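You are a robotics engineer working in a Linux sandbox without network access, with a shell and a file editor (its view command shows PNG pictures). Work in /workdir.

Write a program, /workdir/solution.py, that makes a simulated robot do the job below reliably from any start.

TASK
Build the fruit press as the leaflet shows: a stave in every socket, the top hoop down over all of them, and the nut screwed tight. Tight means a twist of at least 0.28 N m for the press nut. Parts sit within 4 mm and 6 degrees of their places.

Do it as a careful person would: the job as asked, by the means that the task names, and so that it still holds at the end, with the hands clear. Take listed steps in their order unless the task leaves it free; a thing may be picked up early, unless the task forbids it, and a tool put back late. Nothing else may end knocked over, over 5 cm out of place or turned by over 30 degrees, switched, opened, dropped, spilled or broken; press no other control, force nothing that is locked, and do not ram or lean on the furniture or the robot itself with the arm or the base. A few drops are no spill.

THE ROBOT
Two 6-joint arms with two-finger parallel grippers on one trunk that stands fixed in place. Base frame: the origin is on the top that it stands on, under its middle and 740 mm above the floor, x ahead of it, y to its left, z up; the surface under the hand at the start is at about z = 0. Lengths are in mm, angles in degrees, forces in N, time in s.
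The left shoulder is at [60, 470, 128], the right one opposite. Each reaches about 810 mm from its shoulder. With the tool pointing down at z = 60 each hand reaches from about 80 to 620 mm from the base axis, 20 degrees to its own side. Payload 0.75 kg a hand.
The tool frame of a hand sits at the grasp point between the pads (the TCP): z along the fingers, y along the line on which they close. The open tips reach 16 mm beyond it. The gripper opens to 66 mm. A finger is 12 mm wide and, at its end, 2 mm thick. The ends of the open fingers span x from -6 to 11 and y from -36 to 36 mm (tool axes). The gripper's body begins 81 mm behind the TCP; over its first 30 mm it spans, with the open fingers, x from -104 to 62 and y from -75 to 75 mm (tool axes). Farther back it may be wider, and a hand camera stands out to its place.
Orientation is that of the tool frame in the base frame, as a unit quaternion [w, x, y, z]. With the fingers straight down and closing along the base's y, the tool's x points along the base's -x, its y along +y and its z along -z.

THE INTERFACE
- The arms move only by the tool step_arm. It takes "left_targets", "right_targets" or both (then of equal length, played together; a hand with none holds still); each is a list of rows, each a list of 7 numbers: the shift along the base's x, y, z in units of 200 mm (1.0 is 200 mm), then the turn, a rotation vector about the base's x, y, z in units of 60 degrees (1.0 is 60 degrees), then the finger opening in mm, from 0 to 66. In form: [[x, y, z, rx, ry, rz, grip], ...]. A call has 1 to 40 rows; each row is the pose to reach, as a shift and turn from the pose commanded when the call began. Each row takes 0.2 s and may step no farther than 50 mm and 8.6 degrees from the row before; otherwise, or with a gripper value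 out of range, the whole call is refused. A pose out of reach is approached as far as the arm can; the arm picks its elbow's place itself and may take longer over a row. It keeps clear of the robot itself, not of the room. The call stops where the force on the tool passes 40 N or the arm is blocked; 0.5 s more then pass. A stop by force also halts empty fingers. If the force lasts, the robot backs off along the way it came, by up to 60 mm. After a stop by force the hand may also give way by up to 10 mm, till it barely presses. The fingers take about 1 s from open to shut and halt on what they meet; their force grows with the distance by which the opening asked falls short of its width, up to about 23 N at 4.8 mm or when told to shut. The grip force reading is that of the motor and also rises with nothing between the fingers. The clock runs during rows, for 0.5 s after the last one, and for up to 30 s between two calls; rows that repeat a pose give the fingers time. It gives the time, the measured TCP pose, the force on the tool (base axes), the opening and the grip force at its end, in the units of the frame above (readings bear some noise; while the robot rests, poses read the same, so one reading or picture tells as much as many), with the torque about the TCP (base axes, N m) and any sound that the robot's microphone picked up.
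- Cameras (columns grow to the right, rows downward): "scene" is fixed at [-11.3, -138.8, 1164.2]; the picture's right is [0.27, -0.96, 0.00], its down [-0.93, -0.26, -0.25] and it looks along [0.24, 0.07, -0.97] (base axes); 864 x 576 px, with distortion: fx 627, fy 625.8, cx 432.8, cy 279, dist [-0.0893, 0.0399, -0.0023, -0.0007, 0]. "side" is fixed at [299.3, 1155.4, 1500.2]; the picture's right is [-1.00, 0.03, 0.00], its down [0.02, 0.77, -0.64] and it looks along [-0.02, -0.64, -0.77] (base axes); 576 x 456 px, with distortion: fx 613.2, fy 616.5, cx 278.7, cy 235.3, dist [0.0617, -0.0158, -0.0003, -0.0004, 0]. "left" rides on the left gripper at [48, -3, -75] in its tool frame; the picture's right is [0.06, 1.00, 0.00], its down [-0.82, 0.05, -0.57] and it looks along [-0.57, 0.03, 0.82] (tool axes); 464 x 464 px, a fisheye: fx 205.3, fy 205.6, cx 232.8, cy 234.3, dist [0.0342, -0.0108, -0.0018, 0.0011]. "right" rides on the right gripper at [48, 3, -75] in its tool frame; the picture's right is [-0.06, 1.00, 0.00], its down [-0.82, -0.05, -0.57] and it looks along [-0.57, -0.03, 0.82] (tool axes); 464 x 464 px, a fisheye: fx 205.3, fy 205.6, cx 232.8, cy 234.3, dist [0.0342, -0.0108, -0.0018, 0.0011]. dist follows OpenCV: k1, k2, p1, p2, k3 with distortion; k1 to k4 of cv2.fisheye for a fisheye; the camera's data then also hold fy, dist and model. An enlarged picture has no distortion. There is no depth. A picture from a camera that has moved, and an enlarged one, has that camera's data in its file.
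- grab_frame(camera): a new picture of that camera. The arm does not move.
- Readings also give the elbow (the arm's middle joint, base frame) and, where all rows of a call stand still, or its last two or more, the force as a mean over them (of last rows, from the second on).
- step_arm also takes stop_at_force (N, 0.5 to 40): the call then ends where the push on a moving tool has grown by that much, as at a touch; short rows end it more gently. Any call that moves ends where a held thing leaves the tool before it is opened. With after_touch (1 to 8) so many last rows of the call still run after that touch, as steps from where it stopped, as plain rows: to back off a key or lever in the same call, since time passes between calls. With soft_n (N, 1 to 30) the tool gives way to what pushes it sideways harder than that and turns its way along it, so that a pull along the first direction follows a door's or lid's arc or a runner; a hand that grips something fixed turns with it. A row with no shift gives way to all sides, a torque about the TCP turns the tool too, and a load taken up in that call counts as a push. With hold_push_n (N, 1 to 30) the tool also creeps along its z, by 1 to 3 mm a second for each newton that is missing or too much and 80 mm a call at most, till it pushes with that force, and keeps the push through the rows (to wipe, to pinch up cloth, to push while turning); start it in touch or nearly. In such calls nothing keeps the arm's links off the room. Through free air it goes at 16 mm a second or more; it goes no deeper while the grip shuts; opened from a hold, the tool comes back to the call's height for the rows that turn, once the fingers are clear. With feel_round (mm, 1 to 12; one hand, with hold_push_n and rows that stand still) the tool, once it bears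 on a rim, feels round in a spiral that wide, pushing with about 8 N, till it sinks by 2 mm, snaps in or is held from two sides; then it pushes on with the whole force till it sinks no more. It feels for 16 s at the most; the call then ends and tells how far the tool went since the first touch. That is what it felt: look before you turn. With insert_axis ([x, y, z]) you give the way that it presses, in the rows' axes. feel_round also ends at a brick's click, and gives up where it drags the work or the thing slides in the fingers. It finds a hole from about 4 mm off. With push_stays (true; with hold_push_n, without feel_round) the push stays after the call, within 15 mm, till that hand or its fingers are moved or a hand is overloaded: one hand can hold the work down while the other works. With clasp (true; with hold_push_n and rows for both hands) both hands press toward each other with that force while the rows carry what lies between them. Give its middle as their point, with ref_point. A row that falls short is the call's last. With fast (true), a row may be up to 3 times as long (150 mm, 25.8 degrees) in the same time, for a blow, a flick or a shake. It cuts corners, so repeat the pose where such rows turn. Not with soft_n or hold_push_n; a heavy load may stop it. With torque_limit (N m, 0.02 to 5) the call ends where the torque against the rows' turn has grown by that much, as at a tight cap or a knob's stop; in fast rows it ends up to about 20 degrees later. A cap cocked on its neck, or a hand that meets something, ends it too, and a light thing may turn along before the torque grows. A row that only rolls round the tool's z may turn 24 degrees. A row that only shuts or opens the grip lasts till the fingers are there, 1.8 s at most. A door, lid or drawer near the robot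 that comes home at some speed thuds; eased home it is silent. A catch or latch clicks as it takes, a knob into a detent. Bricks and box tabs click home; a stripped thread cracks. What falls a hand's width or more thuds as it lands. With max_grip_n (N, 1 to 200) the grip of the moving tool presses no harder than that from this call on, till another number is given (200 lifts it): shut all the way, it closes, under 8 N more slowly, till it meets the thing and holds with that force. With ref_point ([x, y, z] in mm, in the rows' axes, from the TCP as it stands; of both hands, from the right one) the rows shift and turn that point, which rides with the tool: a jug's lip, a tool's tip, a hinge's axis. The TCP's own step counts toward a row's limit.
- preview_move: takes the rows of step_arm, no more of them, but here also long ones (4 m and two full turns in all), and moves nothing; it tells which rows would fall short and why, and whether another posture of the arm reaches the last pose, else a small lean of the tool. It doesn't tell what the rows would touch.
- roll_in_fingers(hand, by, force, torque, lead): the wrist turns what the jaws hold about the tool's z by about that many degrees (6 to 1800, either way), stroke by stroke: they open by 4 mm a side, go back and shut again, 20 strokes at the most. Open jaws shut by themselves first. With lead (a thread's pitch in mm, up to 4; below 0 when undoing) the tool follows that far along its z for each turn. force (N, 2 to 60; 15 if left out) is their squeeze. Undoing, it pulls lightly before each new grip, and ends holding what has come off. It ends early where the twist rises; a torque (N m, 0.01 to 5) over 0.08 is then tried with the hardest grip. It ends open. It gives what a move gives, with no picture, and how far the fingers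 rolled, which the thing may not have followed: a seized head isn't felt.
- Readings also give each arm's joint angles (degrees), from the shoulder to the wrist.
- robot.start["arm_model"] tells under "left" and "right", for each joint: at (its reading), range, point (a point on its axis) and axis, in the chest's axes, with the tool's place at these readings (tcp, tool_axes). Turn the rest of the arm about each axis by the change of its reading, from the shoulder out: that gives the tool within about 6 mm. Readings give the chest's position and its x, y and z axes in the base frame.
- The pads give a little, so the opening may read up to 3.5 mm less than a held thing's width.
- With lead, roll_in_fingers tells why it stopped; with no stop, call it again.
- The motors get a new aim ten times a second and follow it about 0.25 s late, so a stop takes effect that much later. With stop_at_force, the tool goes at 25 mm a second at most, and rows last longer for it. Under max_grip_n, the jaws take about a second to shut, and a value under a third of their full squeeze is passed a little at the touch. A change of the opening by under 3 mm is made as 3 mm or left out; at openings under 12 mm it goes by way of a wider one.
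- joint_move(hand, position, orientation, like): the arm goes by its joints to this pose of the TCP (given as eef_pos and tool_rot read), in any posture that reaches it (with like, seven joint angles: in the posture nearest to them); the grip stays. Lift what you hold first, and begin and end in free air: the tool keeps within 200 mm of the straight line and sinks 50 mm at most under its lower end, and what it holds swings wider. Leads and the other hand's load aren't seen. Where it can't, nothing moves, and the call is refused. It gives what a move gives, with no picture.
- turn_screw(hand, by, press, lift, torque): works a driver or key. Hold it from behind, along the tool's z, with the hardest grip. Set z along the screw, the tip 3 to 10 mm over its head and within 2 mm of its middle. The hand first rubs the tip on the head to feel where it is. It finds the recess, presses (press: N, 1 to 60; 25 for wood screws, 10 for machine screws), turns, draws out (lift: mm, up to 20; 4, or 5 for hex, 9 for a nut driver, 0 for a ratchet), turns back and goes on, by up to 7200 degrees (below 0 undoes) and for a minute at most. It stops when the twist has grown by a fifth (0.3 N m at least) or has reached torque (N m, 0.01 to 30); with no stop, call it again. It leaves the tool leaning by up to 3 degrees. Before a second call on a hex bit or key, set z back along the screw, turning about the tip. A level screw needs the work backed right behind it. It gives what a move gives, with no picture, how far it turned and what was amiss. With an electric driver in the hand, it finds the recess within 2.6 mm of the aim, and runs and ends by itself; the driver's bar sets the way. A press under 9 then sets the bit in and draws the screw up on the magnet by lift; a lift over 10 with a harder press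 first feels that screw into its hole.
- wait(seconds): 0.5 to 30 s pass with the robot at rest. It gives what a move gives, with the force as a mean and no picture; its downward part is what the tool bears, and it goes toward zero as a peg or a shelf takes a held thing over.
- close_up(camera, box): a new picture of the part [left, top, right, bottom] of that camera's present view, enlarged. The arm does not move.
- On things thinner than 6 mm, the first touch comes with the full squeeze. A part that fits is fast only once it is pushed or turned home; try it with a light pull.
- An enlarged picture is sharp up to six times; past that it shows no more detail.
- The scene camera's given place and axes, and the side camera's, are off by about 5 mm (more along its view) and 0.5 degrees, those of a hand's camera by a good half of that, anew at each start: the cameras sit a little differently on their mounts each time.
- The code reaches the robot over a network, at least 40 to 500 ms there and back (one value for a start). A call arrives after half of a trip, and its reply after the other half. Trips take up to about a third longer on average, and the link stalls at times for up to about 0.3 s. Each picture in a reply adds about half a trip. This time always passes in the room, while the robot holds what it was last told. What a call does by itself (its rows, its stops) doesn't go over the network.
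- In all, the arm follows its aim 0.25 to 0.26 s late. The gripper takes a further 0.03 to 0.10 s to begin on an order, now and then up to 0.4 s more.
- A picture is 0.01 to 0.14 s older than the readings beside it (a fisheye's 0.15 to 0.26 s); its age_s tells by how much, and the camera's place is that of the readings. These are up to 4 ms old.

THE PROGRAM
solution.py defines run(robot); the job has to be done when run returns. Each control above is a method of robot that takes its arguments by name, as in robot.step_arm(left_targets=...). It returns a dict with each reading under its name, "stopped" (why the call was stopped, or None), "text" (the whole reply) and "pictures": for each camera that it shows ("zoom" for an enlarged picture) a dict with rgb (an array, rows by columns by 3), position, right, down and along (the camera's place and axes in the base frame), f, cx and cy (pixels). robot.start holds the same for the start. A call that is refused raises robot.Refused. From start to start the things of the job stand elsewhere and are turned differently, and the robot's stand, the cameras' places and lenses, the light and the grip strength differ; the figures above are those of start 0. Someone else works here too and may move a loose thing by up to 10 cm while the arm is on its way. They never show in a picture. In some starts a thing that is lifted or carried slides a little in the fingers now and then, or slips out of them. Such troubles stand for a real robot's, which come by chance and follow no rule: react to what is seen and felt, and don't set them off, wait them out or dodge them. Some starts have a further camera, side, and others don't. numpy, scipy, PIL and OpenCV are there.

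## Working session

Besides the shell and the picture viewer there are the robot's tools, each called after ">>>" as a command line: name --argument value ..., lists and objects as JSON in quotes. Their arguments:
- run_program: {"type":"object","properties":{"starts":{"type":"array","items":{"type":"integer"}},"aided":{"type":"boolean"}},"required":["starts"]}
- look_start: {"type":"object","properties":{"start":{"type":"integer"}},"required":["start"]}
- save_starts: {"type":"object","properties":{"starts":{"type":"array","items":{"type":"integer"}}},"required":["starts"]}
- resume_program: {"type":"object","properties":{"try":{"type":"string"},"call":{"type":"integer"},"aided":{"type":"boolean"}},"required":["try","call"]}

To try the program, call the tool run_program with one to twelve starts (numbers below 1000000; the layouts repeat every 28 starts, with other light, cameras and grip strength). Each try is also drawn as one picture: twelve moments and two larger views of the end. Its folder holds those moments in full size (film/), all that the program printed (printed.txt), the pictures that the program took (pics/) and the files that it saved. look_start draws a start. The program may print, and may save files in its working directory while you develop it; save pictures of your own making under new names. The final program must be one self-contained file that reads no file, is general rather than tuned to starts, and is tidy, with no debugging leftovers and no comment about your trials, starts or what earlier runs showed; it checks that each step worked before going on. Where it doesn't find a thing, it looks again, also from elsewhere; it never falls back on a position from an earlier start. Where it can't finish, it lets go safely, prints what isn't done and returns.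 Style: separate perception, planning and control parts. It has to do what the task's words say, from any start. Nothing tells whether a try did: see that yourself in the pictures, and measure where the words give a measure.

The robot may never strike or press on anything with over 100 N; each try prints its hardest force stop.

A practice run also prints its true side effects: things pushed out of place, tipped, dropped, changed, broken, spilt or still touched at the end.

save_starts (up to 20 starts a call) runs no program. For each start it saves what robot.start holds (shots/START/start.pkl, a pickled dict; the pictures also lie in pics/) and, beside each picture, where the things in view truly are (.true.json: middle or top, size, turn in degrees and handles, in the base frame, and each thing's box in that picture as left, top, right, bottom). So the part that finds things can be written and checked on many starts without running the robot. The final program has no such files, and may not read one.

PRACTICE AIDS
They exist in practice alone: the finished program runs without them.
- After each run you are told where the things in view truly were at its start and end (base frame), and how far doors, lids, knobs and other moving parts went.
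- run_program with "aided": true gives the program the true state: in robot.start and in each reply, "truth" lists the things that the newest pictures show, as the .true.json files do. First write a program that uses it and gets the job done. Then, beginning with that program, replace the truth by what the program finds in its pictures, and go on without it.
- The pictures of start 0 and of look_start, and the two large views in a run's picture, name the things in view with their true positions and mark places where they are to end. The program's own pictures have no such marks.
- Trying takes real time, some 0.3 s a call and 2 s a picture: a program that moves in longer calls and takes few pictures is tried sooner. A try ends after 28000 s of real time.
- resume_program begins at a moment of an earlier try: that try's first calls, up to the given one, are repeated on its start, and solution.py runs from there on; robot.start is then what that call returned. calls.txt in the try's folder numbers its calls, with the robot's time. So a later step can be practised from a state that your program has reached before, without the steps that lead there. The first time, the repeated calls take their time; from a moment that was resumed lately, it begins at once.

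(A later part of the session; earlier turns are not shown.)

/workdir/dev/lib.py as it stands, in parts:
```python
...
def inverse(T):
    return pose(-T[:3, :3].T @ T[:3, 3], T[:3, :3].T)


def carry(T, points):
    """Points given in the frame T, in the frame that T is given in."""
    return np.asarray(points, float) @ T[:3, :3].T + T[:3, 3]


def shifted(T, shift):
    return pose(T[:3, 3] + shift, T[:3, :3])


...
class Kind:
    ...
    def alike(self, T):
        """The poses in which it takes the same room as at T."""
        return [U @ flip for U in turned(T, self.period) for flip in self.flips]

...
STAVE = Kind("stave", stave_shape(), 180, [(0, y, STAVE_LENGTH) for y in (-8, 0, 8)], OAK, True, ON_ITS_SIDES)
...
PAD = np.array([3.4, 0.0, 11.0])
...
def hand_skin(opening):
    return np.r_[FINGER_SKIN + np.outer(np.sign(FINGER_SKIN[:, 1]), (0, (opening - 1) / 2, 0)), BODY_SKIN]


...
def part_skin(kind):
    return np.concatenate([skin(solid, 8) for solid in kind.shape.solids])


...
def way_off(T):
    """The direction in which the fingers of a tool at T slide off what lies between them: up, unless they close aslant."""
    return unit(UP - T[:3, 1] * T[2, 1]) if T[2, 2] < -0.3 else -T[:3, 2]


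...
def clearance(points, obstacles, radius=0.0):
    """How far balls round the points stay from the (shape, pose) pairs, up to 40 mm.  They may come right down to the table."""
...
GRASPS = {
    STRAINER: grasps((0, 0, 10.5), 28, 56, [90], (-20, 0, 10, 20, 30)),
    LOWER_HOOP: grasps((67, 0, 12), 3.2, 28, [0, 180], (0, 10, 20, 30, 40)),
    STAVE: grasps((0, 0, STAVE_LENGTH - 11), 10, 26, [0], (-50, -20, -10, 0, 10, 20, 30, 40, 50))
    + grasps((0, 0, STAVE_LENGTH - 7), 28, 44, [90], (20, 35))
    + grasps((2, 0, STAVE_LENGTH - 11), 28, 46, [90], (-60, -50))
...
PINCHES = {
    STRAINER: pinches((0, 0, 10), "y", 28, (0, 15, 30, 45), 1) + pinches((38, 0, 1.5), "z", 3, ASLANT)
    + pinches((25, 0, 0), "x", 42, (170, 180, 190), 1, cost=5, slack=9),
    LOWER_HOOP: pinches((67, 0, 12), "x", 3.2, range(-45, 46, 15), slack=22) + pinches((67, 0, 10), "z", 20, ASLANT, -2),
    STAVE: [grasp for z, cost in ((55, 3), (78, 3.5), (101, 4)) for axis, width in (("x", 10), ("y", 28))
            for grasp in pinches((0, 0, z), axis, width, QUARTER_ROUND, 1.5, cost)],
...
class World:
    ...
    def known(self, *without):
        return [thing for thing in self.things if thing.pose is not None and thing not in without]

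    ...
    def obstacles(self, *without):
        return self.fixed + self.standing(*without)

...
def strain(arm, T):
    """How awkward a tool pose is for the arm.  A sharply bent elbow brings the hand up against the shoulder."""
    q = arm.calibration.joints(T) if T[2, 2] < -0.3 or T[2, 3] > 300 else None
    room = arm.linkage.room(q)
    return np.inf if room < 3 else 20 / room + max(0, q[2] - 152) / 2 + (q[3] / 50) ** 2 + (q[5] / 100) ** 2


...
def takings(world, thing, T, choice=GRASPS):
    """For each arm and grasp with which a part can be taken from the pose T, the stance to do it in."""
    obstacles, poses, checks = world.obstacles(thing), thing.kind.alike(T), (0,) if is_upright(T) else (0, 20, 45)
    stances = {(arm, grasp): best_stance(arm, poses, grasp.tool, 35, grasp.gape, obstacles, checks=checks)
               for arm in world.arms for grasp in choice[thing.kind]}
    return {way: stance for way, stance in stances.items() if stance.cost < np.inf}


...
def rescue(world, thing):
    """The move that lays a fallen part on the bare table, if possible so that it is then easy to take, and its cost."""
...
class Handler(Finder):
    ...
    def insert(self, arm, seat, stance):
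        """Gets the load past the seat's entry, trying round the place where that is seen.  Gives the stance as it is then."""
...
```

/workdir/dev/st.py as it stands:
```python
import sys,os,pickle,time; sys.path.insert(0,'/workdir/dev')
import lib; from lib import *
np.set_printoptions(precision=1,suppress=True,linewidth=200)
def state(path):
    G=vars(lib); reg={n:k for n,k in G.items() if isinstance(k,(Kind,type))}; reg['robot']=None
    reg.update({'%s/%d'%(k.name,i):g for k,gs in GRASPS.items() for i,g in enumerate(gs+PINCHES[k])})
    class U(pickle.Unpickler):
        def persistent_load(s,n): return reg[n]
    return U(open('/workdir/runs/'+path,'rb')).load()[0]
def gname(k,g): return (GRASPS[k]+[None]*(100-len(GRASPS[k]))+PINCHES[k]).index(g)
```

View /workdir/v/a.png

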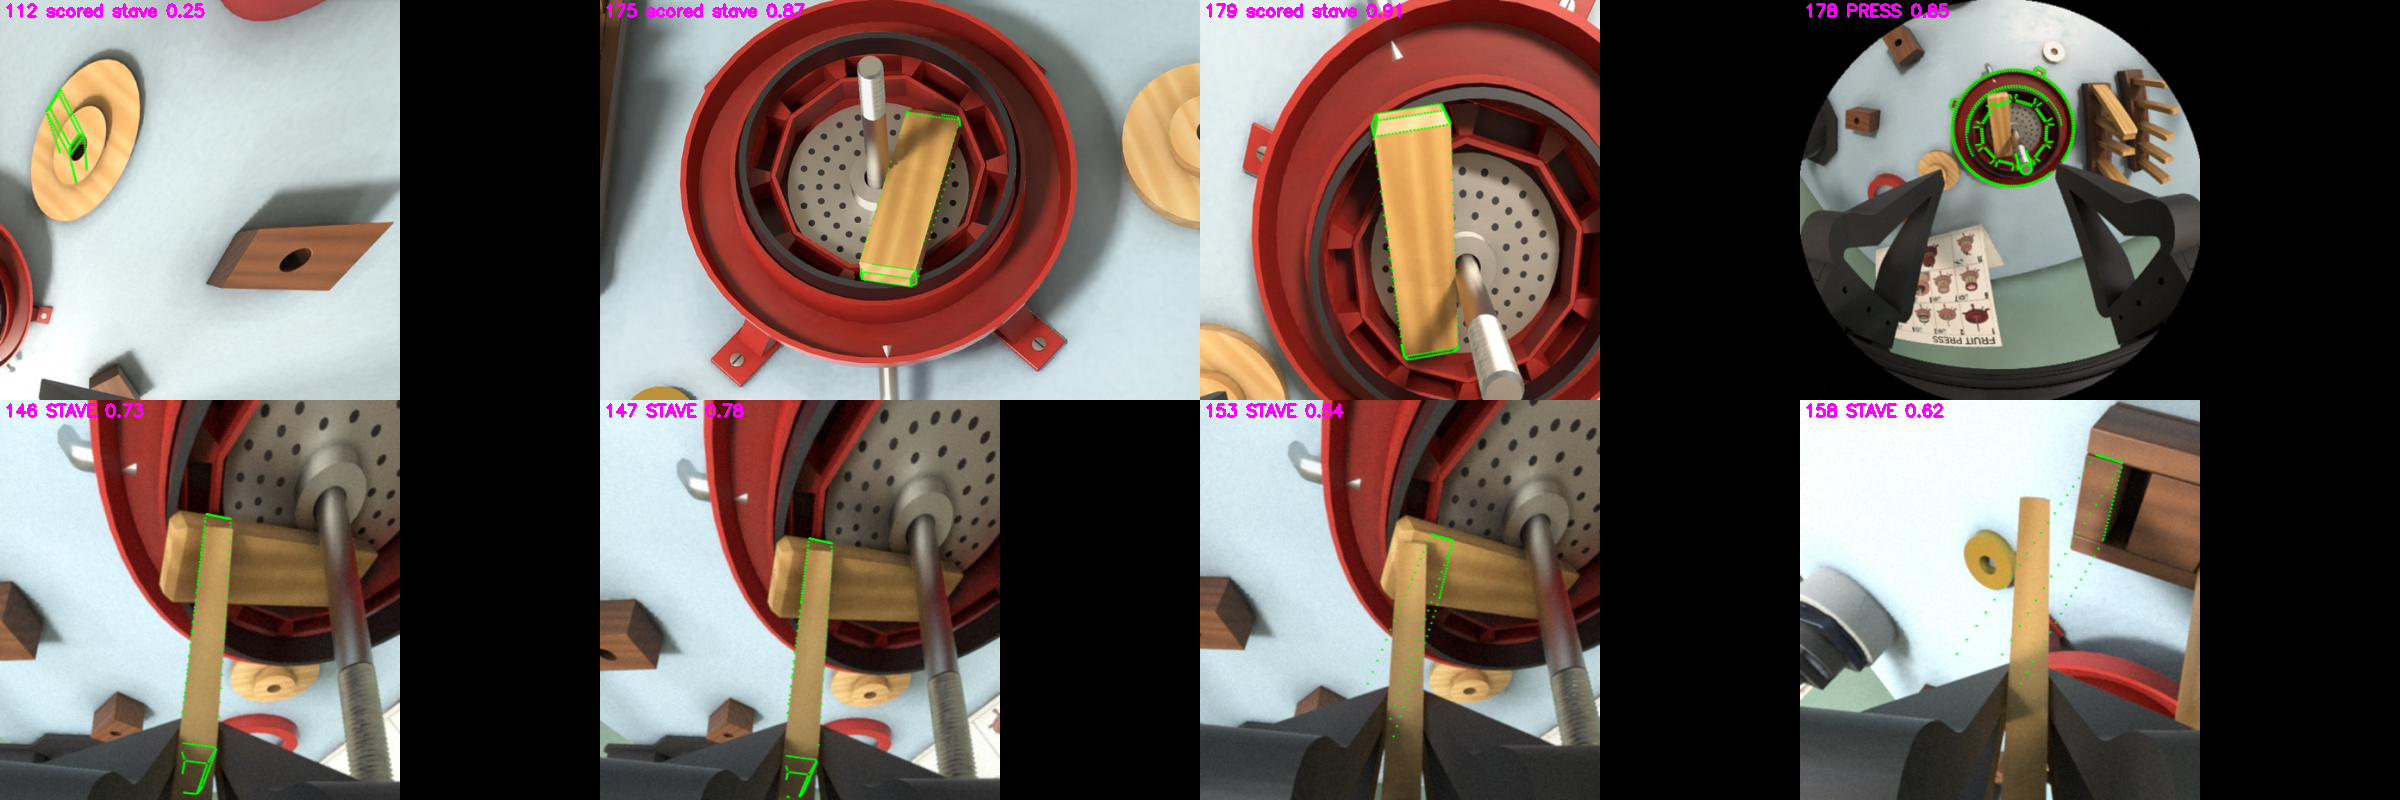

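```bash
cd /workdir && cat > /tmp/t.py <<'EOF'
import sys; sys.path.insert(0,'/workdir/dev')
from st import *
b=state('023_start32/state_405.pkl'); w=b.world
th=next(t for t in w.known() if t.kind is STAVE and t.is_astray); print(th.pose, carry(inverse(w.press.pose),carry(th.pose,[(0,0,0),(0,0,110)])))
obs=w.obstacles(th); names=['mast','mast2','footl','footr']+[t.kind.name for t in w.known(th)]
print([(n,round(clearance(carry(th.pose,part_skin(STAVE)),[o]),1)) for n,o in zip(names,obs) if clearance(carry(th.pose,part_skin(STAVE)),[o])<10])
for i,g in enumerate(GRASPS[STAVE]+PINCHES[STAVE]):
    for T in STAVE.alike(th.pose):
        G=T@g.tool
        if G[2,2]>-0.3: continue
        st=[strain(a,G) for a in w.arms]
        if min(st)==np.inf: continue
        gaps=[[clearance(carry(shifted(G,way_off(G)*d),hand_skin(g.gape)),[o]) for o in obs] for d in (0,20,45)]
        gm=np.min(gaps,0); k=gm.argmin()
        if gm[k]>-4: print(gname(STAVE,g),g.width,carry(inverse(w.press.pose),carry(G,PAD)),'dir',G[:3,2],np.round(st,1),names[k],np.array(gaps)[:,k])
t=time.time(); print(len(takings(w,th,th.pose)),len(takings(w,th,th.pose,PINCHES)),rescue(w,th),time.time()-t)
EOF
OMP_NUM_THREADS=1 python3 /tmp/t.py; sed -i 's/state_405/state_276/' /tmp/t.py;  OMP_NUM_THREADS=1 python3 /tmp/t.py
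```

```text
[[  0.3   0.2  -0.9 348.2]
 [  0.    1.    0.3 -50. ]
 [  0.9  -0.1   0.3  55. ]
 [  0.    0.    0.    1. ]] [[ 31.6 -29.7  55. ]
 [-68.1  -1.2  91.6]]
[('press', np.float64(-0.5)), ('lower hoop', np.float64(3.1)), ('strainer disc', np.float64(0.7))]
1 10 [-58.2  -4.   88. ] dir [ 0.9  0.1 -0.3] [3.  4.5] lower hoop [-1.6  9.5 33.9]
2 10 [-58.2  -4.   88. ] dir [ 0.9 -0.1 -0.3] [3.2 4.4] mast2 [33.7 17.7 -2.1]
2 10 [-58.2  -4.   88. ] dir [ 0.9 -0.4 -0.3] [7.7 2.3] lower hoop [-1.6  7.8 32.2]
3 10 [-58.2  -4.   88. ] dir [ 0.9 -0.3 -0.3] [4.1 4.4] lower hoop [-1.6  8.2 32.6]
3 10 [-58.2  -4.   88. ] dir [ 0.9 -0.3 -0.3] [5.9 2.3] lower hoop [-1.6  8.2 32.7]
4 10 [-58.2  -4.   88. ] dir [ 0.9 -0.4 -0.3] [6.1 4.9] lower hoop [-1.4  7.8 32.1]
4 10 [-58.2  -4.   88. ] dir [ 0.9 -0.1 -0.3] [5.3 2.4] mast2 [33.7 17.8 -2.1]
5 10 [-58.2  -4.   88. ] dir [ 0.9  0.1 -0.3] [5.4 2.8] lower hoop [-1.6  9.5 33.9]
6 10 [-58.2  -4.   88. ] dir [ 0.9  0.3 -0.3] [5.7 3.7] lower hoop [-1.5  8.8 33.1]
7 10 [-58.2  -4.   88. ] dir [ 0.8  0.4 -0.3] [9.2 5.3] lower hoop [-1.6  8.1 32.5]
9 28 [-61.8  -3.   89.3] dir [ 0.7 -0.2 -0.6] [2.6 1.8] lower hoop [ 0.2 19.2 40. ]
10 28 [-61.8  -3.   89.3] dir [ 0.5 -0.2 -0.8] [2.1 1.5] lower hoop [ 0.9 18.8 40. ]
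11 28 [-57.5  -4.   89.8] dir [ 0.2 -0.1 -1. ] [0.9 1.3] lower hoop [ 4.8 20.6 40. ]
11 28 [ 22.3 -26.8  60.6] dir [-0.8  0.1 -0.6] [inf 3.7] lower hoop [-1.5  1.8 24.1]
12 28 [-57.5  -4.   89.8] dir [ 0.3 -0.2 -0.9] [1.1 1.5] lower hoop [ 4.6 20.4 40. ]
12 28 [ 22.3 -26.8  60.6] dir [-0.8  0.2 -0.5] [inf 5.5] lower hoop [-1.5 -1.  20.5]
13 28 [ 22.3 -26.8  60.6] dir [-0.8  0.2 -0.5] [inf 5.5] lower hoop [-1.5 -1.5 19.3]
13 28 [-57.5  -4.   89.8] dir [ 0.3 -0.2 -0.9] [1.9 1.3] lower hoop [ 4.5 20.4 40. ]
14 28 [ 22.3 -26.8  60.6] dir [-0.8  0.1 -0.6] [inf 3.1] lower hoop [-1.5  0.5 24.1]
14 28 [-57.5  -4.   89.8] dir [ 0.2 -0.1 -1. ] [2.  1.3] press [ 1.4  7.7 32.4]
100 10 [-19.6 -15.   73.8] dir [ 0.9 -0.3 -0.3] [4.4 4.4] press [-1.9 -1.3  5.7]
100 10 [-19.6 -15.   73.8] dir [ 0.9 -0.3 -0.3] [6.3 2.4] press [-1.8 -1.3  5.5]
101 10 [-19.6 -15.   73.8] dir [ 0.9 -0.3 -0.3] [6.3 2.4] press [-1.8 -1.3  5.5]
101 10 [-19.6 -15.   73.8] dir [ 0.9 -0.3 -0.3] [4.4 4.4] press [-1.9 -1.3  5.7]
102 10 [-19.7 -15.4  73.8] dir [ 0.9 -0.  -0.3] [3.3 4.6] lower hoop [-1.5 -1.5 -1.5]
103 10 [-19.7 -15.4  73.8] dir [ 0.9 -0.  -0.3] [5.5 2.8] lower hoop [-1.5 -1.6 -1.5]
104 10 [-19.6 -15.8  73.8] dir [ 0.9  0.3 -0.3] [3.6 5.7] lower hoop [-1.5 -1.5 -0.8]
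105 10 [-19.6 -15.8  73.8] dir [ 0.9  0.3 -0.3] [6.2 4.3] lower hoop [-1.6 -1.6 -0.8]
114 28 [-19.6 -15.   73.8] dir [ 0.9 -0.3 -0.3] [6.  3.8] lower hoop [-1.5  2.8 27.6]
114 28 [-19.6 -15.   73.8] dir [ 0.9 -0.3 -0.3] [4.6 2.6] lower hoop [-1.5  1.  25.7]
115 28 [-19.6 -15.   73.8] dir [ 0.9 -0.3 -0.3] [4.6 2.6] lower hoop [-1.5  1.  25.7]
115 28 [-19.6 -15.   73.8] dir [ 0.9 -0.3 -0.3] [6.  3.8] lower hoop [-1.5  2.8 27.6]
116 28 [-19.4 -15.   74.2] dir [ 0.8 -0.3 -0.6] [3.9 2.9] lower hoop [-1.4 14.5 38.3]
117 28 [-19.4 -15.   74.2] dir [ 0.8 -0.3 -0.6] [3.1 2. ] lower hoop [-1.5 12.8 36.9]
118 28 [-19.2 -15.1  74.5] dir [ 0.6 -0.2 -0.8] [2.3 2.2] lower hoop [ 2.1 19.  39.9]
119 28 [-19.2 -15.1  74.5] dir [ 0.6 -0.2 -0.8] [2.3 1.6] lower hoop [ 1.4 18.6 40. ]
120 28 [-18.9 -15.1  74.7] dir [ 0.4 -0.2 -0.9] [1.2 1.6] press [2.4 3.2 4.8]
120 28 [-16.9 -15.7  74. ] dir [-0.9  0.2 -0.4] [inf 4.1] press [-2.6 -0.5  2.1]
121 28 [-16.9 -15.7  74. ] dir [-0.9  0.2 -0.4] [inf 3.4] press [-2.6 -0.5  2.1]
122 28 [-18.5 -15.2  74.8] dir [ 0.2 -0.1 -1. ] [0.9 1.3] press [-1.8  0.6  5. ]
122 28 [-17.1 -15.6  74.3] dir [-0.8  0.1 -0.6] [inf 3.1] press [-2.3 -0.2  2.3]
123 28 [-17.1 -15.6  74.3] dir [-0.8  0.1 -0.6] [inf 2.3] press [-2.2 -0.1  2.4]
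124 28 [-18.1 -15.3  74.8] dir [-0.1 -0.1 -1. ] [1.2 1.2] press [-3.4 -2.1  4.1]
124 28 [-17.4 -15.5  74.5] dir [-0.6  0.1 -0.8] [inf 2.4] press [-1.8  0.2  2.8]
125 28 [-18.1 -15.3  74.8] dir [-0.1 -0.1 -1. ] [2.7 1.6] press [-3.3 -2.8  4.3]
126 28 [-17.7 -15.4  74.7] dir [-0.3 -0.  -0.9] [inf  2.] press [-3.7 -2.1  3.4]
127 28 [-17.7 -15.4  74.7] dir [-0.3 -0.  -0.9] [inf  2.] press [-3.7 -2.1  3.4]
128 10 [-40.5  -9.1  81.5] dir [ 0.9 -0.3 -0.3] [4.3 4.4] lower hoop [-1.5 -1.6 14.4]
128 10 [-40.5  -9.1  81.5] dir [ 0.9 -0.3 -0.3] [6.1 2.3] lower hoop [-1.5 -1.6 14.5]
129 10 [-40.5  -9.1  81.5] dir [ 0.9 -0.3 -0.3] [6.1 2.3] lower hoop [-1.5 -1.6 14.5]
129 10 [-40.5  -9.1  81.5] dir [ 0.9 -0.3 -0.3] [4.3 4.4] lower hoop [-1.5 -1.6 14.4]
130 10 [-40.5  -9.4  81.5] dir [ 0.9 -0.  -0.3] [3.1 4.5] lower hoop [-1.6 -1.3 15.5]
131 10 [-40.5  -9.4  81.5] dir [ 0.9 -0.  -0.3] [5.4 2.7] lower hoop [-1.6 -1.5 15.5]
132 10 [-40.5  -9.8  81.5] dir [ 0.9  0.3 -0.3] [3.3 5.4] lower hoop [-1.6 -1.2 15.6]
133 10 [-40.5  -9.8  81.5] dir [ 0.9  0.3 -0.3] [6. 4.] lower hoop [-1.6 -1.2 15.6]
142 28 [-40.5  -9.1  81.5] dir [ 0.9 -0.3 -0.3] [5.8 3.7] lower hoop [-1.5 10.5 35.3]
142 28 [-40.5  -9.1  81.5] dir [ 0.9 -0.3 -0.3] [4.4 2.5] lower hoop [-1.5  9.4 34.2]
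143 28 [-40.5  -9.1  81.5] dir [ 0.9 -0.3 -0.3] [4.4 2.5] lower hoop [-1.5  9.4 34.2]
143 28 [-40.5  -9.1  81.5] dir [ 0.9 -0.3 -0.3] [5.8 3.7] lower hoop [-1.5 10.5 35.3]
144 28 [-40.3  -9.1  81.8] dir [ 0.8 -0.3 -0.6] [3.9 2.9] lower hoop [-0.9 17.1 40. ]
145 28 [-40.3  -9.1  81.8] dir [ 0.8 -0.3 -0.6] [3. 2.] lower hoop [-1.5 16.4 40. ]
146 28 [-40.   -9.1  82.1] dir [ 0.6 -0.2 -0.8] [2.3 2.2] lower hoop [ 1.7 18.3 40. ]
147 28 [-40.   -9.1  82.1] dir [ 0.6 -0.2 -0.8] [2.3 1.6] lower hoop [ 1.2 18.4 40. ]
148 28 [-39.7  -9.2  82.3] dir [ 0.4 -0.2 -0.9] [1.3 1.6] lower hoop [ 2.6 18.4 40. ]
148 28 [  3.9 -21.6  66.3] dir [-0.9  0.2 -0.4] [inf 4.8] press [-2.9 -1.2  1.2]
149 28 [-39.7  -9.2  82.3] dir [ 0.4 -0.2 -0.9] [1.9 1.4] lower hoop [ 2.2 18.5 40. ]
149 28 [  3.9 -21.6  66.3] dir [-0.9  0.2 -0.4] [inf 4.3] press [-2.9 -1.3  1.2]
150 28 [-39.3  -9.2  82.4] dir [ 0.2 -0.1 -1. ] [0.9 1.3] lower hoop [ 3.5 19.  40. ]
150 28 [  3.7 -21.5  66.6] dir [-0.8  0.1 -0.6] [inf 3.3] press [-3.4 -1.6  0.8]
151 28 [-39.3  -9.2  82.4] dir [ 0.2 -0.1 -1. ] [2.1 1.4] press [-2.5 -1.5 21.8]
151 28 [  3.7 -21.5  66.6] dir [-0.8  0.1 -0.6] [inf 2.5] press [-3.5 -1.7  0.8]
152 28 [-39.   -9.3  82.5] dir [-0.1 -0.1 -1. ] [1.  1.2] press [-3.8 -1.  13.4]
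152 28 [  3.5 -21.4  66.9] dir [-0.6  0.1 -0.8] [inf 2.6] press [-3.7 -1.9  0.6]
153 28 [  3.5 -21.4  66.9] dir [-0.6  0.1 -0.8] [inf 1.7] press [-3.8 -2.2  0.6]
154 28 [-38.6  -9.4  82.4] dir [-0.3 -0.  -0.9] [6.4 1.3] press [-3.5 -2.3  9.1]
154 28 [  3.1 -21.3  67.1] dir [-0.3 -0.  -0.9] [inf 2.1] press [-3.7 -1.9  0.5]
155 28 [-38.6  -9.4  82.4] dir [-0.3 -0.  -0.9] [4.6 1.9] press [-2.7 -2.9  7.2]
156 10 [-61.3  -3.1  89.1] dir [ 0.9 -0.3 -0.3] [4.1 4.4] mast2 [31.7 15.9 -3.2]
156 10 [-61.3  -3.1  89.1] dir [ 0.9 -0.3 -0.3] [5.9 2.3] lower hoop [-1.3 11.4 36. ]
157 10 [-61.3  -3.1  89.1] dir [ 0.9 -0.3 -0.3] [5.9 2.3] lower hoop [-1.3 11.4 36. ]
157 10 [-61.3  -3.1  89.1] dir [ 0.9 -0.3 -0.3] [4.1 4.4] mast2 [31.7 15.9 -3.2]
160 10 [-61.3  -3.9  89.1] dir [ 0.9  0.3 -0.3] [3.1 5.1] lower hoop [-1.5 11.9 36.5]
161 10 [-61.3  -3.9  89.1] dir [ 0.9  0.3 -0.3] [5.7 3.7] lower hoop [-1.4 11.9 36.5]
162 10 [-61.2  -4.2  89.1] dir [ 0.8  0.5 -0.3] [inf 8.7] lower hoop [-1.4 11.  35.5]
163 10 [-61.2  -4.2  89.1] dir [ 0.8  0.5 -0.3] [inf 7.3] lower hoop [-1.5 10.9 35.5]
170 28 [-61.3  -3.1  89.1] dir [ 0.9 -0.3 -0.3] [5.6 3.6] lower hoop [-0.6 18.5 40. ]
170 28 [-61.3  -3.1  89.1] dir [ 0.9 -0.3 -0.3] [4.2 2.5] lower hoop [-0.8 18.2 40. ]
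171 28 [-61.3  -3.1  89.1] dir [ 0.9 -0.3 -0.3] [4.2 2.5] lower hoop [-0.8 18.2 40. ]
171 28 [-61.3  -3.1  89.1] dir [ 0.9 -0.3 -0.3] [5.6 3.6] lower hoop [-0.6 18.5 40. ]
172 28 [-61.1  -3.1  89.5] dir [ 0.8 -0.3 -0.6] [3.8 2.8] lower hoop [ 1.1 19.7 40. ]
173 28 [-61.1  -3.1  89.5] dir [ 0.8 -0.3 -0.6] [2.9 1.9] lower hoop [ 0.2 19.6 40. ]
174 28 [-60.9  -3.1  89.8] dir [ 0.6 -0.2 -0.8] [2.4 2.2] lower hoop [ 2.  19.5 40. ]
175 28 [-60.9  -3.1  89.8] dir [ 0.6 -0.2 -0.8] [2.2 1.6] lower hoop [ 1.7 19.6 40. ]
176 28 [-60.6  -3.2  90. ] dir [ 0.4 -0.2 -0.9] [1.3 1.6] lower hoop [ 2.4 19.7 40. ]
177 28 [-60.6  -3.2  90. ] dir [ 0.4 -0.2 -0.9] [1.9 1.3] lower hoop [ 2.4 19.8 40. ]
178 28 [-60.2  -3.3  90.1] dir [ 0.2 -0.1 -1. ] [0.9 1.3] lower hoop [ 2.8 20.5 40. ]
178 28 [ 24.6 -27.5  59. ] dir [-0.8  0.1 -0.6] [inf 3.8] lower hoop [-1.5  0.1 22.3]
179 28 [-60.2  -3.3  90.1] dir [ 0.2 -0.1 -1. ] [2.  1.3] lower hoop [ 2.9 20.5 40. ]
179 28 [ 24.6 -27.5  59. ] dir [-0.8  0.1 -0.6] [inf 3.2] lower hoop [-1.5 -0.9 22.2]
180 28 [-59.8  -3.4  90.1] dir [-0.1 -0.1 -1. ] [0.9 1.2] lower hoop [ 2.5 21.7 40. ]
180 28 [ 24.3 -27.4  59.2] dir [-0.6  0.1 -0.8] [inf 2.7] lower hoop [-1.6  2.6 22.6]
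181 28 [-59.8  -3.4  90.1] dir [-0.1 -0.1 -1. ] [2.3 1.5] press [-3.2 -1.8 17.7]
181 28 [ 24.3 -27.4  59.2] dir [-0.6  0.1 -0.8] [inf 1.9] lower hoop [-1.6  2.  22.6]
182 28 [-59.4  -3.5  90. ] dir [-0.3 -0.  -0.9] [1.7 1.3] press [-2.7 -2.3 16.2]
182 28 [ 24.  -27.3  59.4] dir [-0.3 -0.  -0.9] [inf 2.2] lower hoop [-1.5  5.  22.7]
6 26 (<lib.Move object at 0x7f5ebe0a8850>, np.float64(13.892056367357933)) 17.28372859954834
[[  0.4   0.3  -0.9 346.7]
 [ -0.2   0.9   0.2 -48.4]
 [  0.9   0.1   0.4  43. ]
 [  0.    0.    0.    1. ]] [[ 30.1 -28.1  43. ]
 [-66.3  -4.4  90.5]]
[('press', np.float64(-1.6)), ('lower hoop', np.float64(-1.2)), ('strainer disc', np.float64(-2.5))]
1 10 [-56.6  -6.8  85.7] dir [ 0.9  0.1 -0.4] [2.9 4.2] lower hoop [-1.4  4.3 25.8]
1 10 [-56.6  -6.8  85.7] dir [ 0.7 -0.5 -0.5] [7.9 2.1] lower hoop [-1.6  2.8 25.4]
2 10 [-56.6  -6.8  85.7] dir [ 0.9 -0.  -0.4] [2.9 3.8] lower hoop [-1.4  4.4 26.6]
2 10 [-56.6  -6.8  85.7] dir [ 0.8 -0.4 -0.4] [6.4 2. ] lower hoop [-1.5  3.1 26. ]
3 10 [-56.6  -6.8  85.7] dir [ 0.9 -0.2 -0.4] [3.2 3.7] lower hoop [-1.5  3.6 26.8]
3 10 [-56.6  -6.8  85.7] dir [ 0.9 -0.2 -0.4] [6.5 2.1] lower hoop [-1.5  3.6 26.8]
4 10 [-56.6  -6.8  85.7] dir [ 0.8 -0.4 -0.4] [3.9 3.8] lower hoop [-1.6  3.1 26. ]
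4 10 [-56.6  -6.8  85.7] dir [ 0.9 -0.  -0.4] [7.1 2.5] lower hoop [-1.5  4.4 26.6]
5 10 [-56.6  -6.8  85.7] dir [ 0.7 -0.5 -0.5] [5.6 4.3] lower hoop [-1.6  2.7 25.4]
5 10 [-56.6  -6.8  85.7] dir [ 0.9  0.1 -0.4] [9.5 3.1] lower hoop [-1.5  4.3 25.8]
6 10 [-56.6  -6.8  85.7] dir [ 0.6 -0.7 -0.4] [inf 8.9] lower hoop [-1.5  2.6 25. ]
6 10 [-56.6  -6.8  85.7] dir [ 0.9  0.3 -0.3] [inf 4.3] lower hoop [-1.5  3.6 25.3]
9 28 [-60.1  -5.9  87.4] dir [ 0.7 -0.1 -0.7] [2.5 1.5] lower hoop [ 1.4 17.  40. ]
10 28 [-60.1  -5.9  87.4] dir [ 0.5 -0.  -0.9] [2.2 1.2] lower hoop [ 1.2 17.8 40. ]
11 28 [-55.9  -7.3  87.5] dir [ 0.1  0.1 -1. ] [1.4 1.2] lower hoop [-1.2 18.1 40. ]
11 28 [ 21.2 -26.2  49.6] dir [-0.8  0.3 -0.6] [inf 3.9] lower hoop [-1.5 -1.5  5.1]
12 28 [-55.9  -7.3  87.5] dir [ 0.3  0.1 -1. ] [1.1 1.4] lower hoop [-0.9 17.9 40. ]
12 28 [ 21.2 -26.2  49.6] dir [-0.9  0.3 -0.4] [inf 4.7] press [-1.6 -1.3 15.6]
13 28 [ 21.2 -26.2  49.6] dir [-0.9  0.3 -0.4] [inf 3.5] lower hoop [-1.5 -1.5  3.1]
13 28 [-55.9  -7.3  87.5] dir [ 0.3  0.1 -1. ] [2.2 1.1] lower hoop [-0.7 17.9 40. ]
14 28 [ 21.2 -26.2  49.6] dir [-0.8  0.3 -0.6] [inf 2.5] lower hoop [-1.5 -1.4  4.5]
14 28 [-55.9  -7.3  87.5] dir [ 0.1  0.1 -1. ] [2.6 1.2] lower hoop [-1.1 18.1 40. ]
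100 10 [-19.4 -15.9  67.4] dir [ 0.9 -0.2 -0.4] [3.4 3.8] lower hoop [-1.5 -1.6 -1.5]
100 10 [-19.4 -15.9  67.4] dir [ 0.9 -0.2 -0.4] [6.7 2.3] lower hoop [-1.5 -1.5 -1.5]
101 10 [-19.4 -15.9  67.4] dir [ 0.9 -0.2 -0.4] [6.7 2.3] lower hoop [-1.5 -1.5 -1.5]
101 10 [-19.4 -15.9  67.4] dir [ 0.9 -0.2 -0.4] [3.4 3.8] lower hoop [-1.5 -1.6 -1.5]
102 10 [-19.5 -16.3  67.3] dir [ 0.9  0.  -0.4] [3.1 4.2] press [-1.6 -1.3  3.4]
102 10 [-19.2 -15.6  67.4] dir [ 0.8 -0.5 -0.5] [7.5 2.1] lower hoop [-1.6 -1.5 -1.4]
103 10 [-19.5 -16.3  67.3] dir [ 0.9  0.  -0.4] [8.4 3. ] lower hoop [-1.5 -1.6 -1.6]
103 10 [-19.2 -15.6  67.4] dir [ 0.8 -0.5 -0.5] [5.2 3.9] lower hoop [-1.6 -1.5 -1.5]
104 10 [-19.4 -16.7  67.2] dir [ 0.9  0.3 -0.3] [4.1 5.8] press [-1.6 -1.3  0.6]
104 10 [-19.  -15.3  67.4] dir [ 0.6 -0.7 -0.4] [inf 2.9] lower hoop [-1.5 -1.5 -1.6]
105 10 [-19.4 -16.7  67.2] dir [ 0.9  0.3 -0.3] [inf 5.2] lower hoop [-1.3 -1.5 -1.6]
105 10 [-19.  -15.3  67.4] dir [ 0.6 -0.7 -0.4] [inf  6.] lower hoop [-1.5 -1.4 -1.5]
114 28 [-19.4 -15.9  67.4] dir [ 0.9 -0.2 -0.4] [4.5 3.9] lower hoop [-1.5 -1.2 22.2]
114 28 [-19.4 -15.9  67.4] dir [ 0.9 -0.2 -0.4] [3.9 2.2] lower hoop [-1.6 -1.6 21.6]
115 28 [-19.4 -15.9  67.4] dir [ 0.9 -0.2 -0.4] [3.9 2.2] lower hoop [-1.6 -1.6 21.6]
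115 28 [-19.4 -15.9  67.4] dir [ 0.9 -0.2 -0.4] [4.5 3.9] lower hoop [-1.5 -1.2 22.2]
116 28 [-19.2 -16.   67.7] dir [ 0.7 -0.1 -0.6] [2.8 3.1] lower hoop [-1.6  2.9 24.1]
117 28 [-19.2 -16.   67.7] dir [ 0.7 -0.1 -0.6] [2.9 1.7] lower hoop [-1.5  1.9 24. ]
118 28 [-18.9 -16.2  68. ] dir [ 0.6 -0.1 -0.8] [1.7 2.3] lower hoop [-1.5  6.4 24.3]
119 28 [-18.9 -16.2  68. ] dir [ 0.6 -0.1 -0.8] [2.4 1.3] lower hoop [-1.5  5.6 24.3]
120 28 [-18.6 -16.3  68.2] dir [ 0.4  0.  -0.9] [1.3 1.6] lower hoop [-1.4  8.7 24.7]
121 28 [-18.6 -16.3  68.2] dir [ 0.4  0.  -0.9] [2.4 1.2] lower hoop [-1.5  8.3 24.8]
128 10 [-39.5 -11.   77.3] dir [ 0.9 -0.2 -0.4] [3.3 3.8] lower hoop [-1.3 -1.5  7.3]
128 10 [-39.5 -11.   77.3] dir [ 0.9 -0.2 -0.4] [6.6 2.2] lower hoop [-1.5 -1.4  7.3]
129 10 [-39.5 -11.   77.3] dir [ 0.9 -0.2 -0.4] [6.6 2.2] lower hoop [-1.5 -1.4  7.3]
129 10 [-39.5 -11.   77.3] dir [ 0.9 -0.2 -0.4] [3.3 3.8] lower hoop [-1.3 -1.5  7.3]
130 10 [-39.6 -11.4  77.2] dir [ 0.9  0.  -0.4] [2.9 4.1] lower hoop [-1.6 -1.4  6.9]
130 10 [-39.4 -10.6  77.3] dir [ 0.8 -0.5 -0.5] [7.1 2. ] lower hoop [-1.5 -1.5  6.2]
131 10 [-39.6 -11.4  77.2] dir [ 0.9  0.  -0.4] [8.1 2.9] lower hoop [-1.4 -1.4  6.9]
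131 10 [-39.4 -10.6  77.3] dir [ 0.8 -0.5 -0.5] [4.8 3.9] lower hoop [-1.4 -1.6  6.1]
132 10 [-39.6 -11.7  77.1] dir [ 0.9  0.3 -0.3] [3.6 5.4] lower hoop [-1.4 -1.6  5.9]
132 10 [-39.1 -10.3  77.3] dir [ 0.6 -0.7 -0.4] [inf 3.2] lower hoop [-1.6 -1.6  5.4]
133 10 [-39.6 -11.7  77.1] dir [ 0.9  0.3 -0.3] [inf 4.7] press [-1.5  0.4 14.6]
133 10 [-39.1 -10.3  77.3] dir [ 0.6 -0.7 -0.4] [inf 7.1] lower hoop [-1.5 -1.5  5.3]
142 28 [-39.5 -11.   77.3] dir [ 0.9 -0.2 -0.4] [4.4 3.8] lower hoop [-1.6  6.8 30.9]
142 28 [-39.5 -11.   77.3] dir [ 0.9 -0.2 -0.4] [3.8 2.2] lower hoop [-1.6  6.3 31. ]
143 28 [-39.5 -11.   77.3] dir [ 0.9 -0.2 -0.4] [3.8 2.2] lower hoop [-1.6  6.3 31. ]
143 28 [-39.5 -11.   77.3] dir [ 0.9 -0.2 -0.4] [4.4 3.8] lower hoop [-1.6  6.8 30.9]
144 28 [-39.3 -11.1  77.6] dir [ 0.7 -0.1 -0.6] [2.8 3. ] lower hoop [-1.5  7.4 30.8]
145 28 [-39.3 -11.1  77.6] dir [ 0.7 -0.1 -0.6] [2.8 1.7] lower hoop [-1.5  7.4 30.9]
146 28 [-39.1 -11.2  77.9] dir [ 0.6 -0.1 -0.8] [1.7 2.3] lower hoop [-1.6  7.7 31.1]
147 28 [-39.1 -11.2  77.9] dir [ 0.6 -0.1 -0.8] [2.3 1.3] lower hoop [-1.5  7.8 31.2]
148 28 [-38.8 -11.3  78.1] dir [ 0.4  0.  -0.9] [1.2 1.6] lower hoop [-1.6  7.9 31.8]
148 28 [  3.4 -21.7  57.3] dir [-0.9  0.3 -0.3] [inf 4.8] strainer disc [-2.8 16.8 40. ]
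149 28 [-38.8 -11.3  78.1] dir [ 0.4  0.  -0.9] [2.3 1.1] lower hoop [-1.4  7.9 31.9]
149 28 [  3.4 -21.7  57.3] dir [-0.9  0.3 -0.3] [inf 3.6] strainer disc [-2.8 16.8 40. ]
150 28 [-38.4 -11.5  78.1] dir [ 0.1  0.1 -1. ] [1.6 1.2] lower hoop [-1.   8.6 32.9]
150 28 [  3.2 -21.7  57.7] dir [-0.8  0.3 -0.6] [inf 3.7] press [-2.7 -3.2 -2.4]
151 28 [-38.4 -11.5  78.1] dir [ 0.1  0.1 -1. ] [2.8 1.3] lower hoop [-1.4  8.6 32.9]
151 28 [  3.2 -21.7  57.7] dir [-0.8  0.3 -0.6] [inf 2.4] press [-2.8 -3.3 -2.4]
152 28 [  3.  -21.7  58. ] dir [-0.6  0.3 -0.8] [inf  3.] press [-2.9 -3.6 -2.8]
153 28 [  3.  -21.7  58. ] dir [-0.6  0.3 -0.8] [inf 1.7] press [-2.9 -3.7 -2.8]
154 28 [  2.7 -21.6  58.2] dir [-0.4  0.2 -0.9] [inf 2.4] press [-2.7 -3.6 -3.1]
155 28 [  2.7 -21.6  58.2] dir [-0.4  0.2 -0.9] [inf 1.3] press [-2.8 -3.7 -3. ]
156 10 [-59.7  -6.   87.2] dir [ 0.9 -0.2 -0.4] [3.2 3.7] lower hoop [-1.4  7.  30.3]
156 10 [-59.7  -6.   87.2] dir [ 0.9 -0.2 -0.4] [6.5 2.1] lower hoop [-1.5  7.  30.3]
157 10 [-59.7  -6.   87.2] dir [ 0.9 -0.2 -0.4] [6.5 2.1] lower hoop [-1.5  7.  30.3]
157 10 [-59.7  -6.   87.2] dir [ 0.9 -0.2 -0.4] [3.2 3.7] lower hoop [-1.4  7.  30.3]
158 10 [-59.8  -6.4  87.1] dir [ 0.9  0.  -0.4] [2.8 3.9] lower hoop [-1.5  7.8 29.6]
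158 10 [-59.5  -5.7  87.2] dir [ 0.8 -0.5 -0.5] [6.8 2. ] lower hoop [-1.5  6.  29.1]
159 10 [-59.8  -6.4  87.1] dir [ 0.9  0.  -0.4] [7.9 2.7] lower hoop [-1.5  7.8 29.6]
159 10 [-59.5  -5.7  87.2] dir [ 0.8 -0.5 -0.5] [4.5 3.9] lower hoop [-1.6  6.  29.1]
160 10 [-59.7  -6.8  87. ] dir [ 0.9  0.3 -0.3] [3.3 5.1] lower hoop [-1.6  6.7 28.7]
160 10 [-59.3  -5.4  87.2] dir [ 0.6 -0.7 -0.4] [inf 4.2] lower hoop [-1.5  5.5 28.3]
161 10 [-59.7  -6.8  87. ] dir [ 0.9  0.3 -0.3] [inf 4.3] lower hoop [-1.5  6.7 28.6]
170 28 [-59.7  -6.   87.2] dir [ 0.9 -0.2 -0.4] [4.3 3.7] lower hoop [ 1.  16.5 40. ]
170 28 [-59.7  -6.   87.2] dir [ 0.9 -0.2 -0.4] [3.7 2.1] lower hoop [ 1.2 16.6 40. ]
171 28 [-59.7  -6.   87.2] dir [ 0.9 -0.2 -0.4] [3.7 2.1] lower hoop [ 1.2 16.6 40. ]
171 28 [-59.7  -6.   87.2] dir [ 0.9 -0.2 -0.4] [4.3 3.7] lower hoop [ 1.  16.5 40. ]
172 28 [-59.5  -6.1  87.5] dir [ 0.7 -0.1 -0.6] [2.7 3. ] lower hoop [ 1.4 16.8 40. ]
173 28 [-59.5  -6.1  87.5] dir [ 0.7 -0.1 -0.6] [2.7 1.6] lower hoop [ 1.  16.9 40. ]
174 28 [-59.2  -6.3  87.8] dir [ 0.6 -0.1 -0.8] [1.7 2.3] lower hoop [ 0.7 17.6 40. ]
175 28 [-59.2  -6.3  87.8] dir [ 0.6 -0.1 -0.8] [2.3 1.3] lower hoop [ 1.  17.6 40. ]
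176 28 [-58.9  -6.4  88. ] dir [ 0.4  0.  -0.9] [1.2 1.6] lower hoop [ 0.4 18.7 40. ]
176 28 [ 23.6 -26.7  47.4] dir [-0.9  0.3 -0.3] [inf 5.7] press [-3.7 -1.3 15.5]
177 28 [-58.9  -6.4  88. ] dir [ 0.4  0.  -0.9] [2.2 1.1] lower hoop [ 0.5 18.7 40. ]
178 28 [-58.5  -6.5  88.1] dir [ 0.1  0.1 -1. ] [1.3 1.2] lower hoop [-0.8 18.9 40. ]
178 28 [ 23.4 -26.6  47.8] dir [-0.8  0.3 -0.6] [inf 3.9] press [-2.4 -0.8 17.4]
179 28 [-58.5  -6.5  88.1] dir [ 0.1  0.1 -1. ] [2.5 1.2] lower hoop [-0.8 18.9 40. ]
179 28 [ 23.4 -26.6  47.8] dir [-0.8  0.3 -0.6] [inf 2.6] press [-2.3 -1.2 17.4]
180 28 [-58.2  -6.6  88. ] dir [-0.1  0.2 -1. ] [inf 1.1] lower hoop [-0.3 17.8 40. ]
180 28 [ 23.1 -26.6  48.1] dir [-0.6  0.3 -0.8] [inf 3.1] press [-2.2  1.5 17. ]
181 28 [-58.2  -6.6  88. ] dir [-0.1  0.2 -1. ] [inf 1.6] lower hoop [-0.3 17.8 40. ]
181 28 [ 23.1 -26.6  48.1] dir [-0.6  0.3 -0.8] [inf 1.8] press [-2.1  0.7 17. ]
182 28 [ 22.8 -26.5  48.3] dir [-0.4  0.2 -0.9] [inf 2.5] press [-1.6  5.4 17.1]
183 28 [ 22.8 -26.5  48.3] dir [-0.4  0.2 -0.9] [inf 1.3] lower hoop [-1.5 -1.6  6.1]
0 0 (None, inf) 7.690400838851929
```

```bash
cd /workdir; wc -l dev/src/*; ls; ls dev
```

```text
dev
pics
runs
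shots
solution.py
src
start0
v
P0.pkl
V0.pkl
bases.py
brief.sh
build.py
colstat.py
dv.py
e_nut.py
e_survey.py
e_x.py
ed.py
err.pkl
err.py
err2.py
fit1.py
fit2.py
fit3.py
fit4.py
fit5.py
fit6.py
fit7.py
fitgeo.py
geo.py
geo2.py
go.sh
grip_rect.py
helpers.py
hooks.py
leaflets.pkl
lib.py
plot.py
reach.py
servo_fit.py
sheet.py
src_run012
src_run016
src_run017
src_run020
st.py
sum.sh
t1.py
t10.py
t2.py
t3.py
t4.py
t5.py
t6.py
t7.py
t8.py
t9.py
tcal.py
tdiag.py
tfall.py
tfind.py
tplan.py
trum.py
tsurvey.py
vis0.py
x0.py
x1.pywc: 'dev/src/*': No such file or directory
```

```bash
cd /workdir; cat dev/src/70_job*
```

```text
cat: 'dev/src/70_job*': No such file or directory
```

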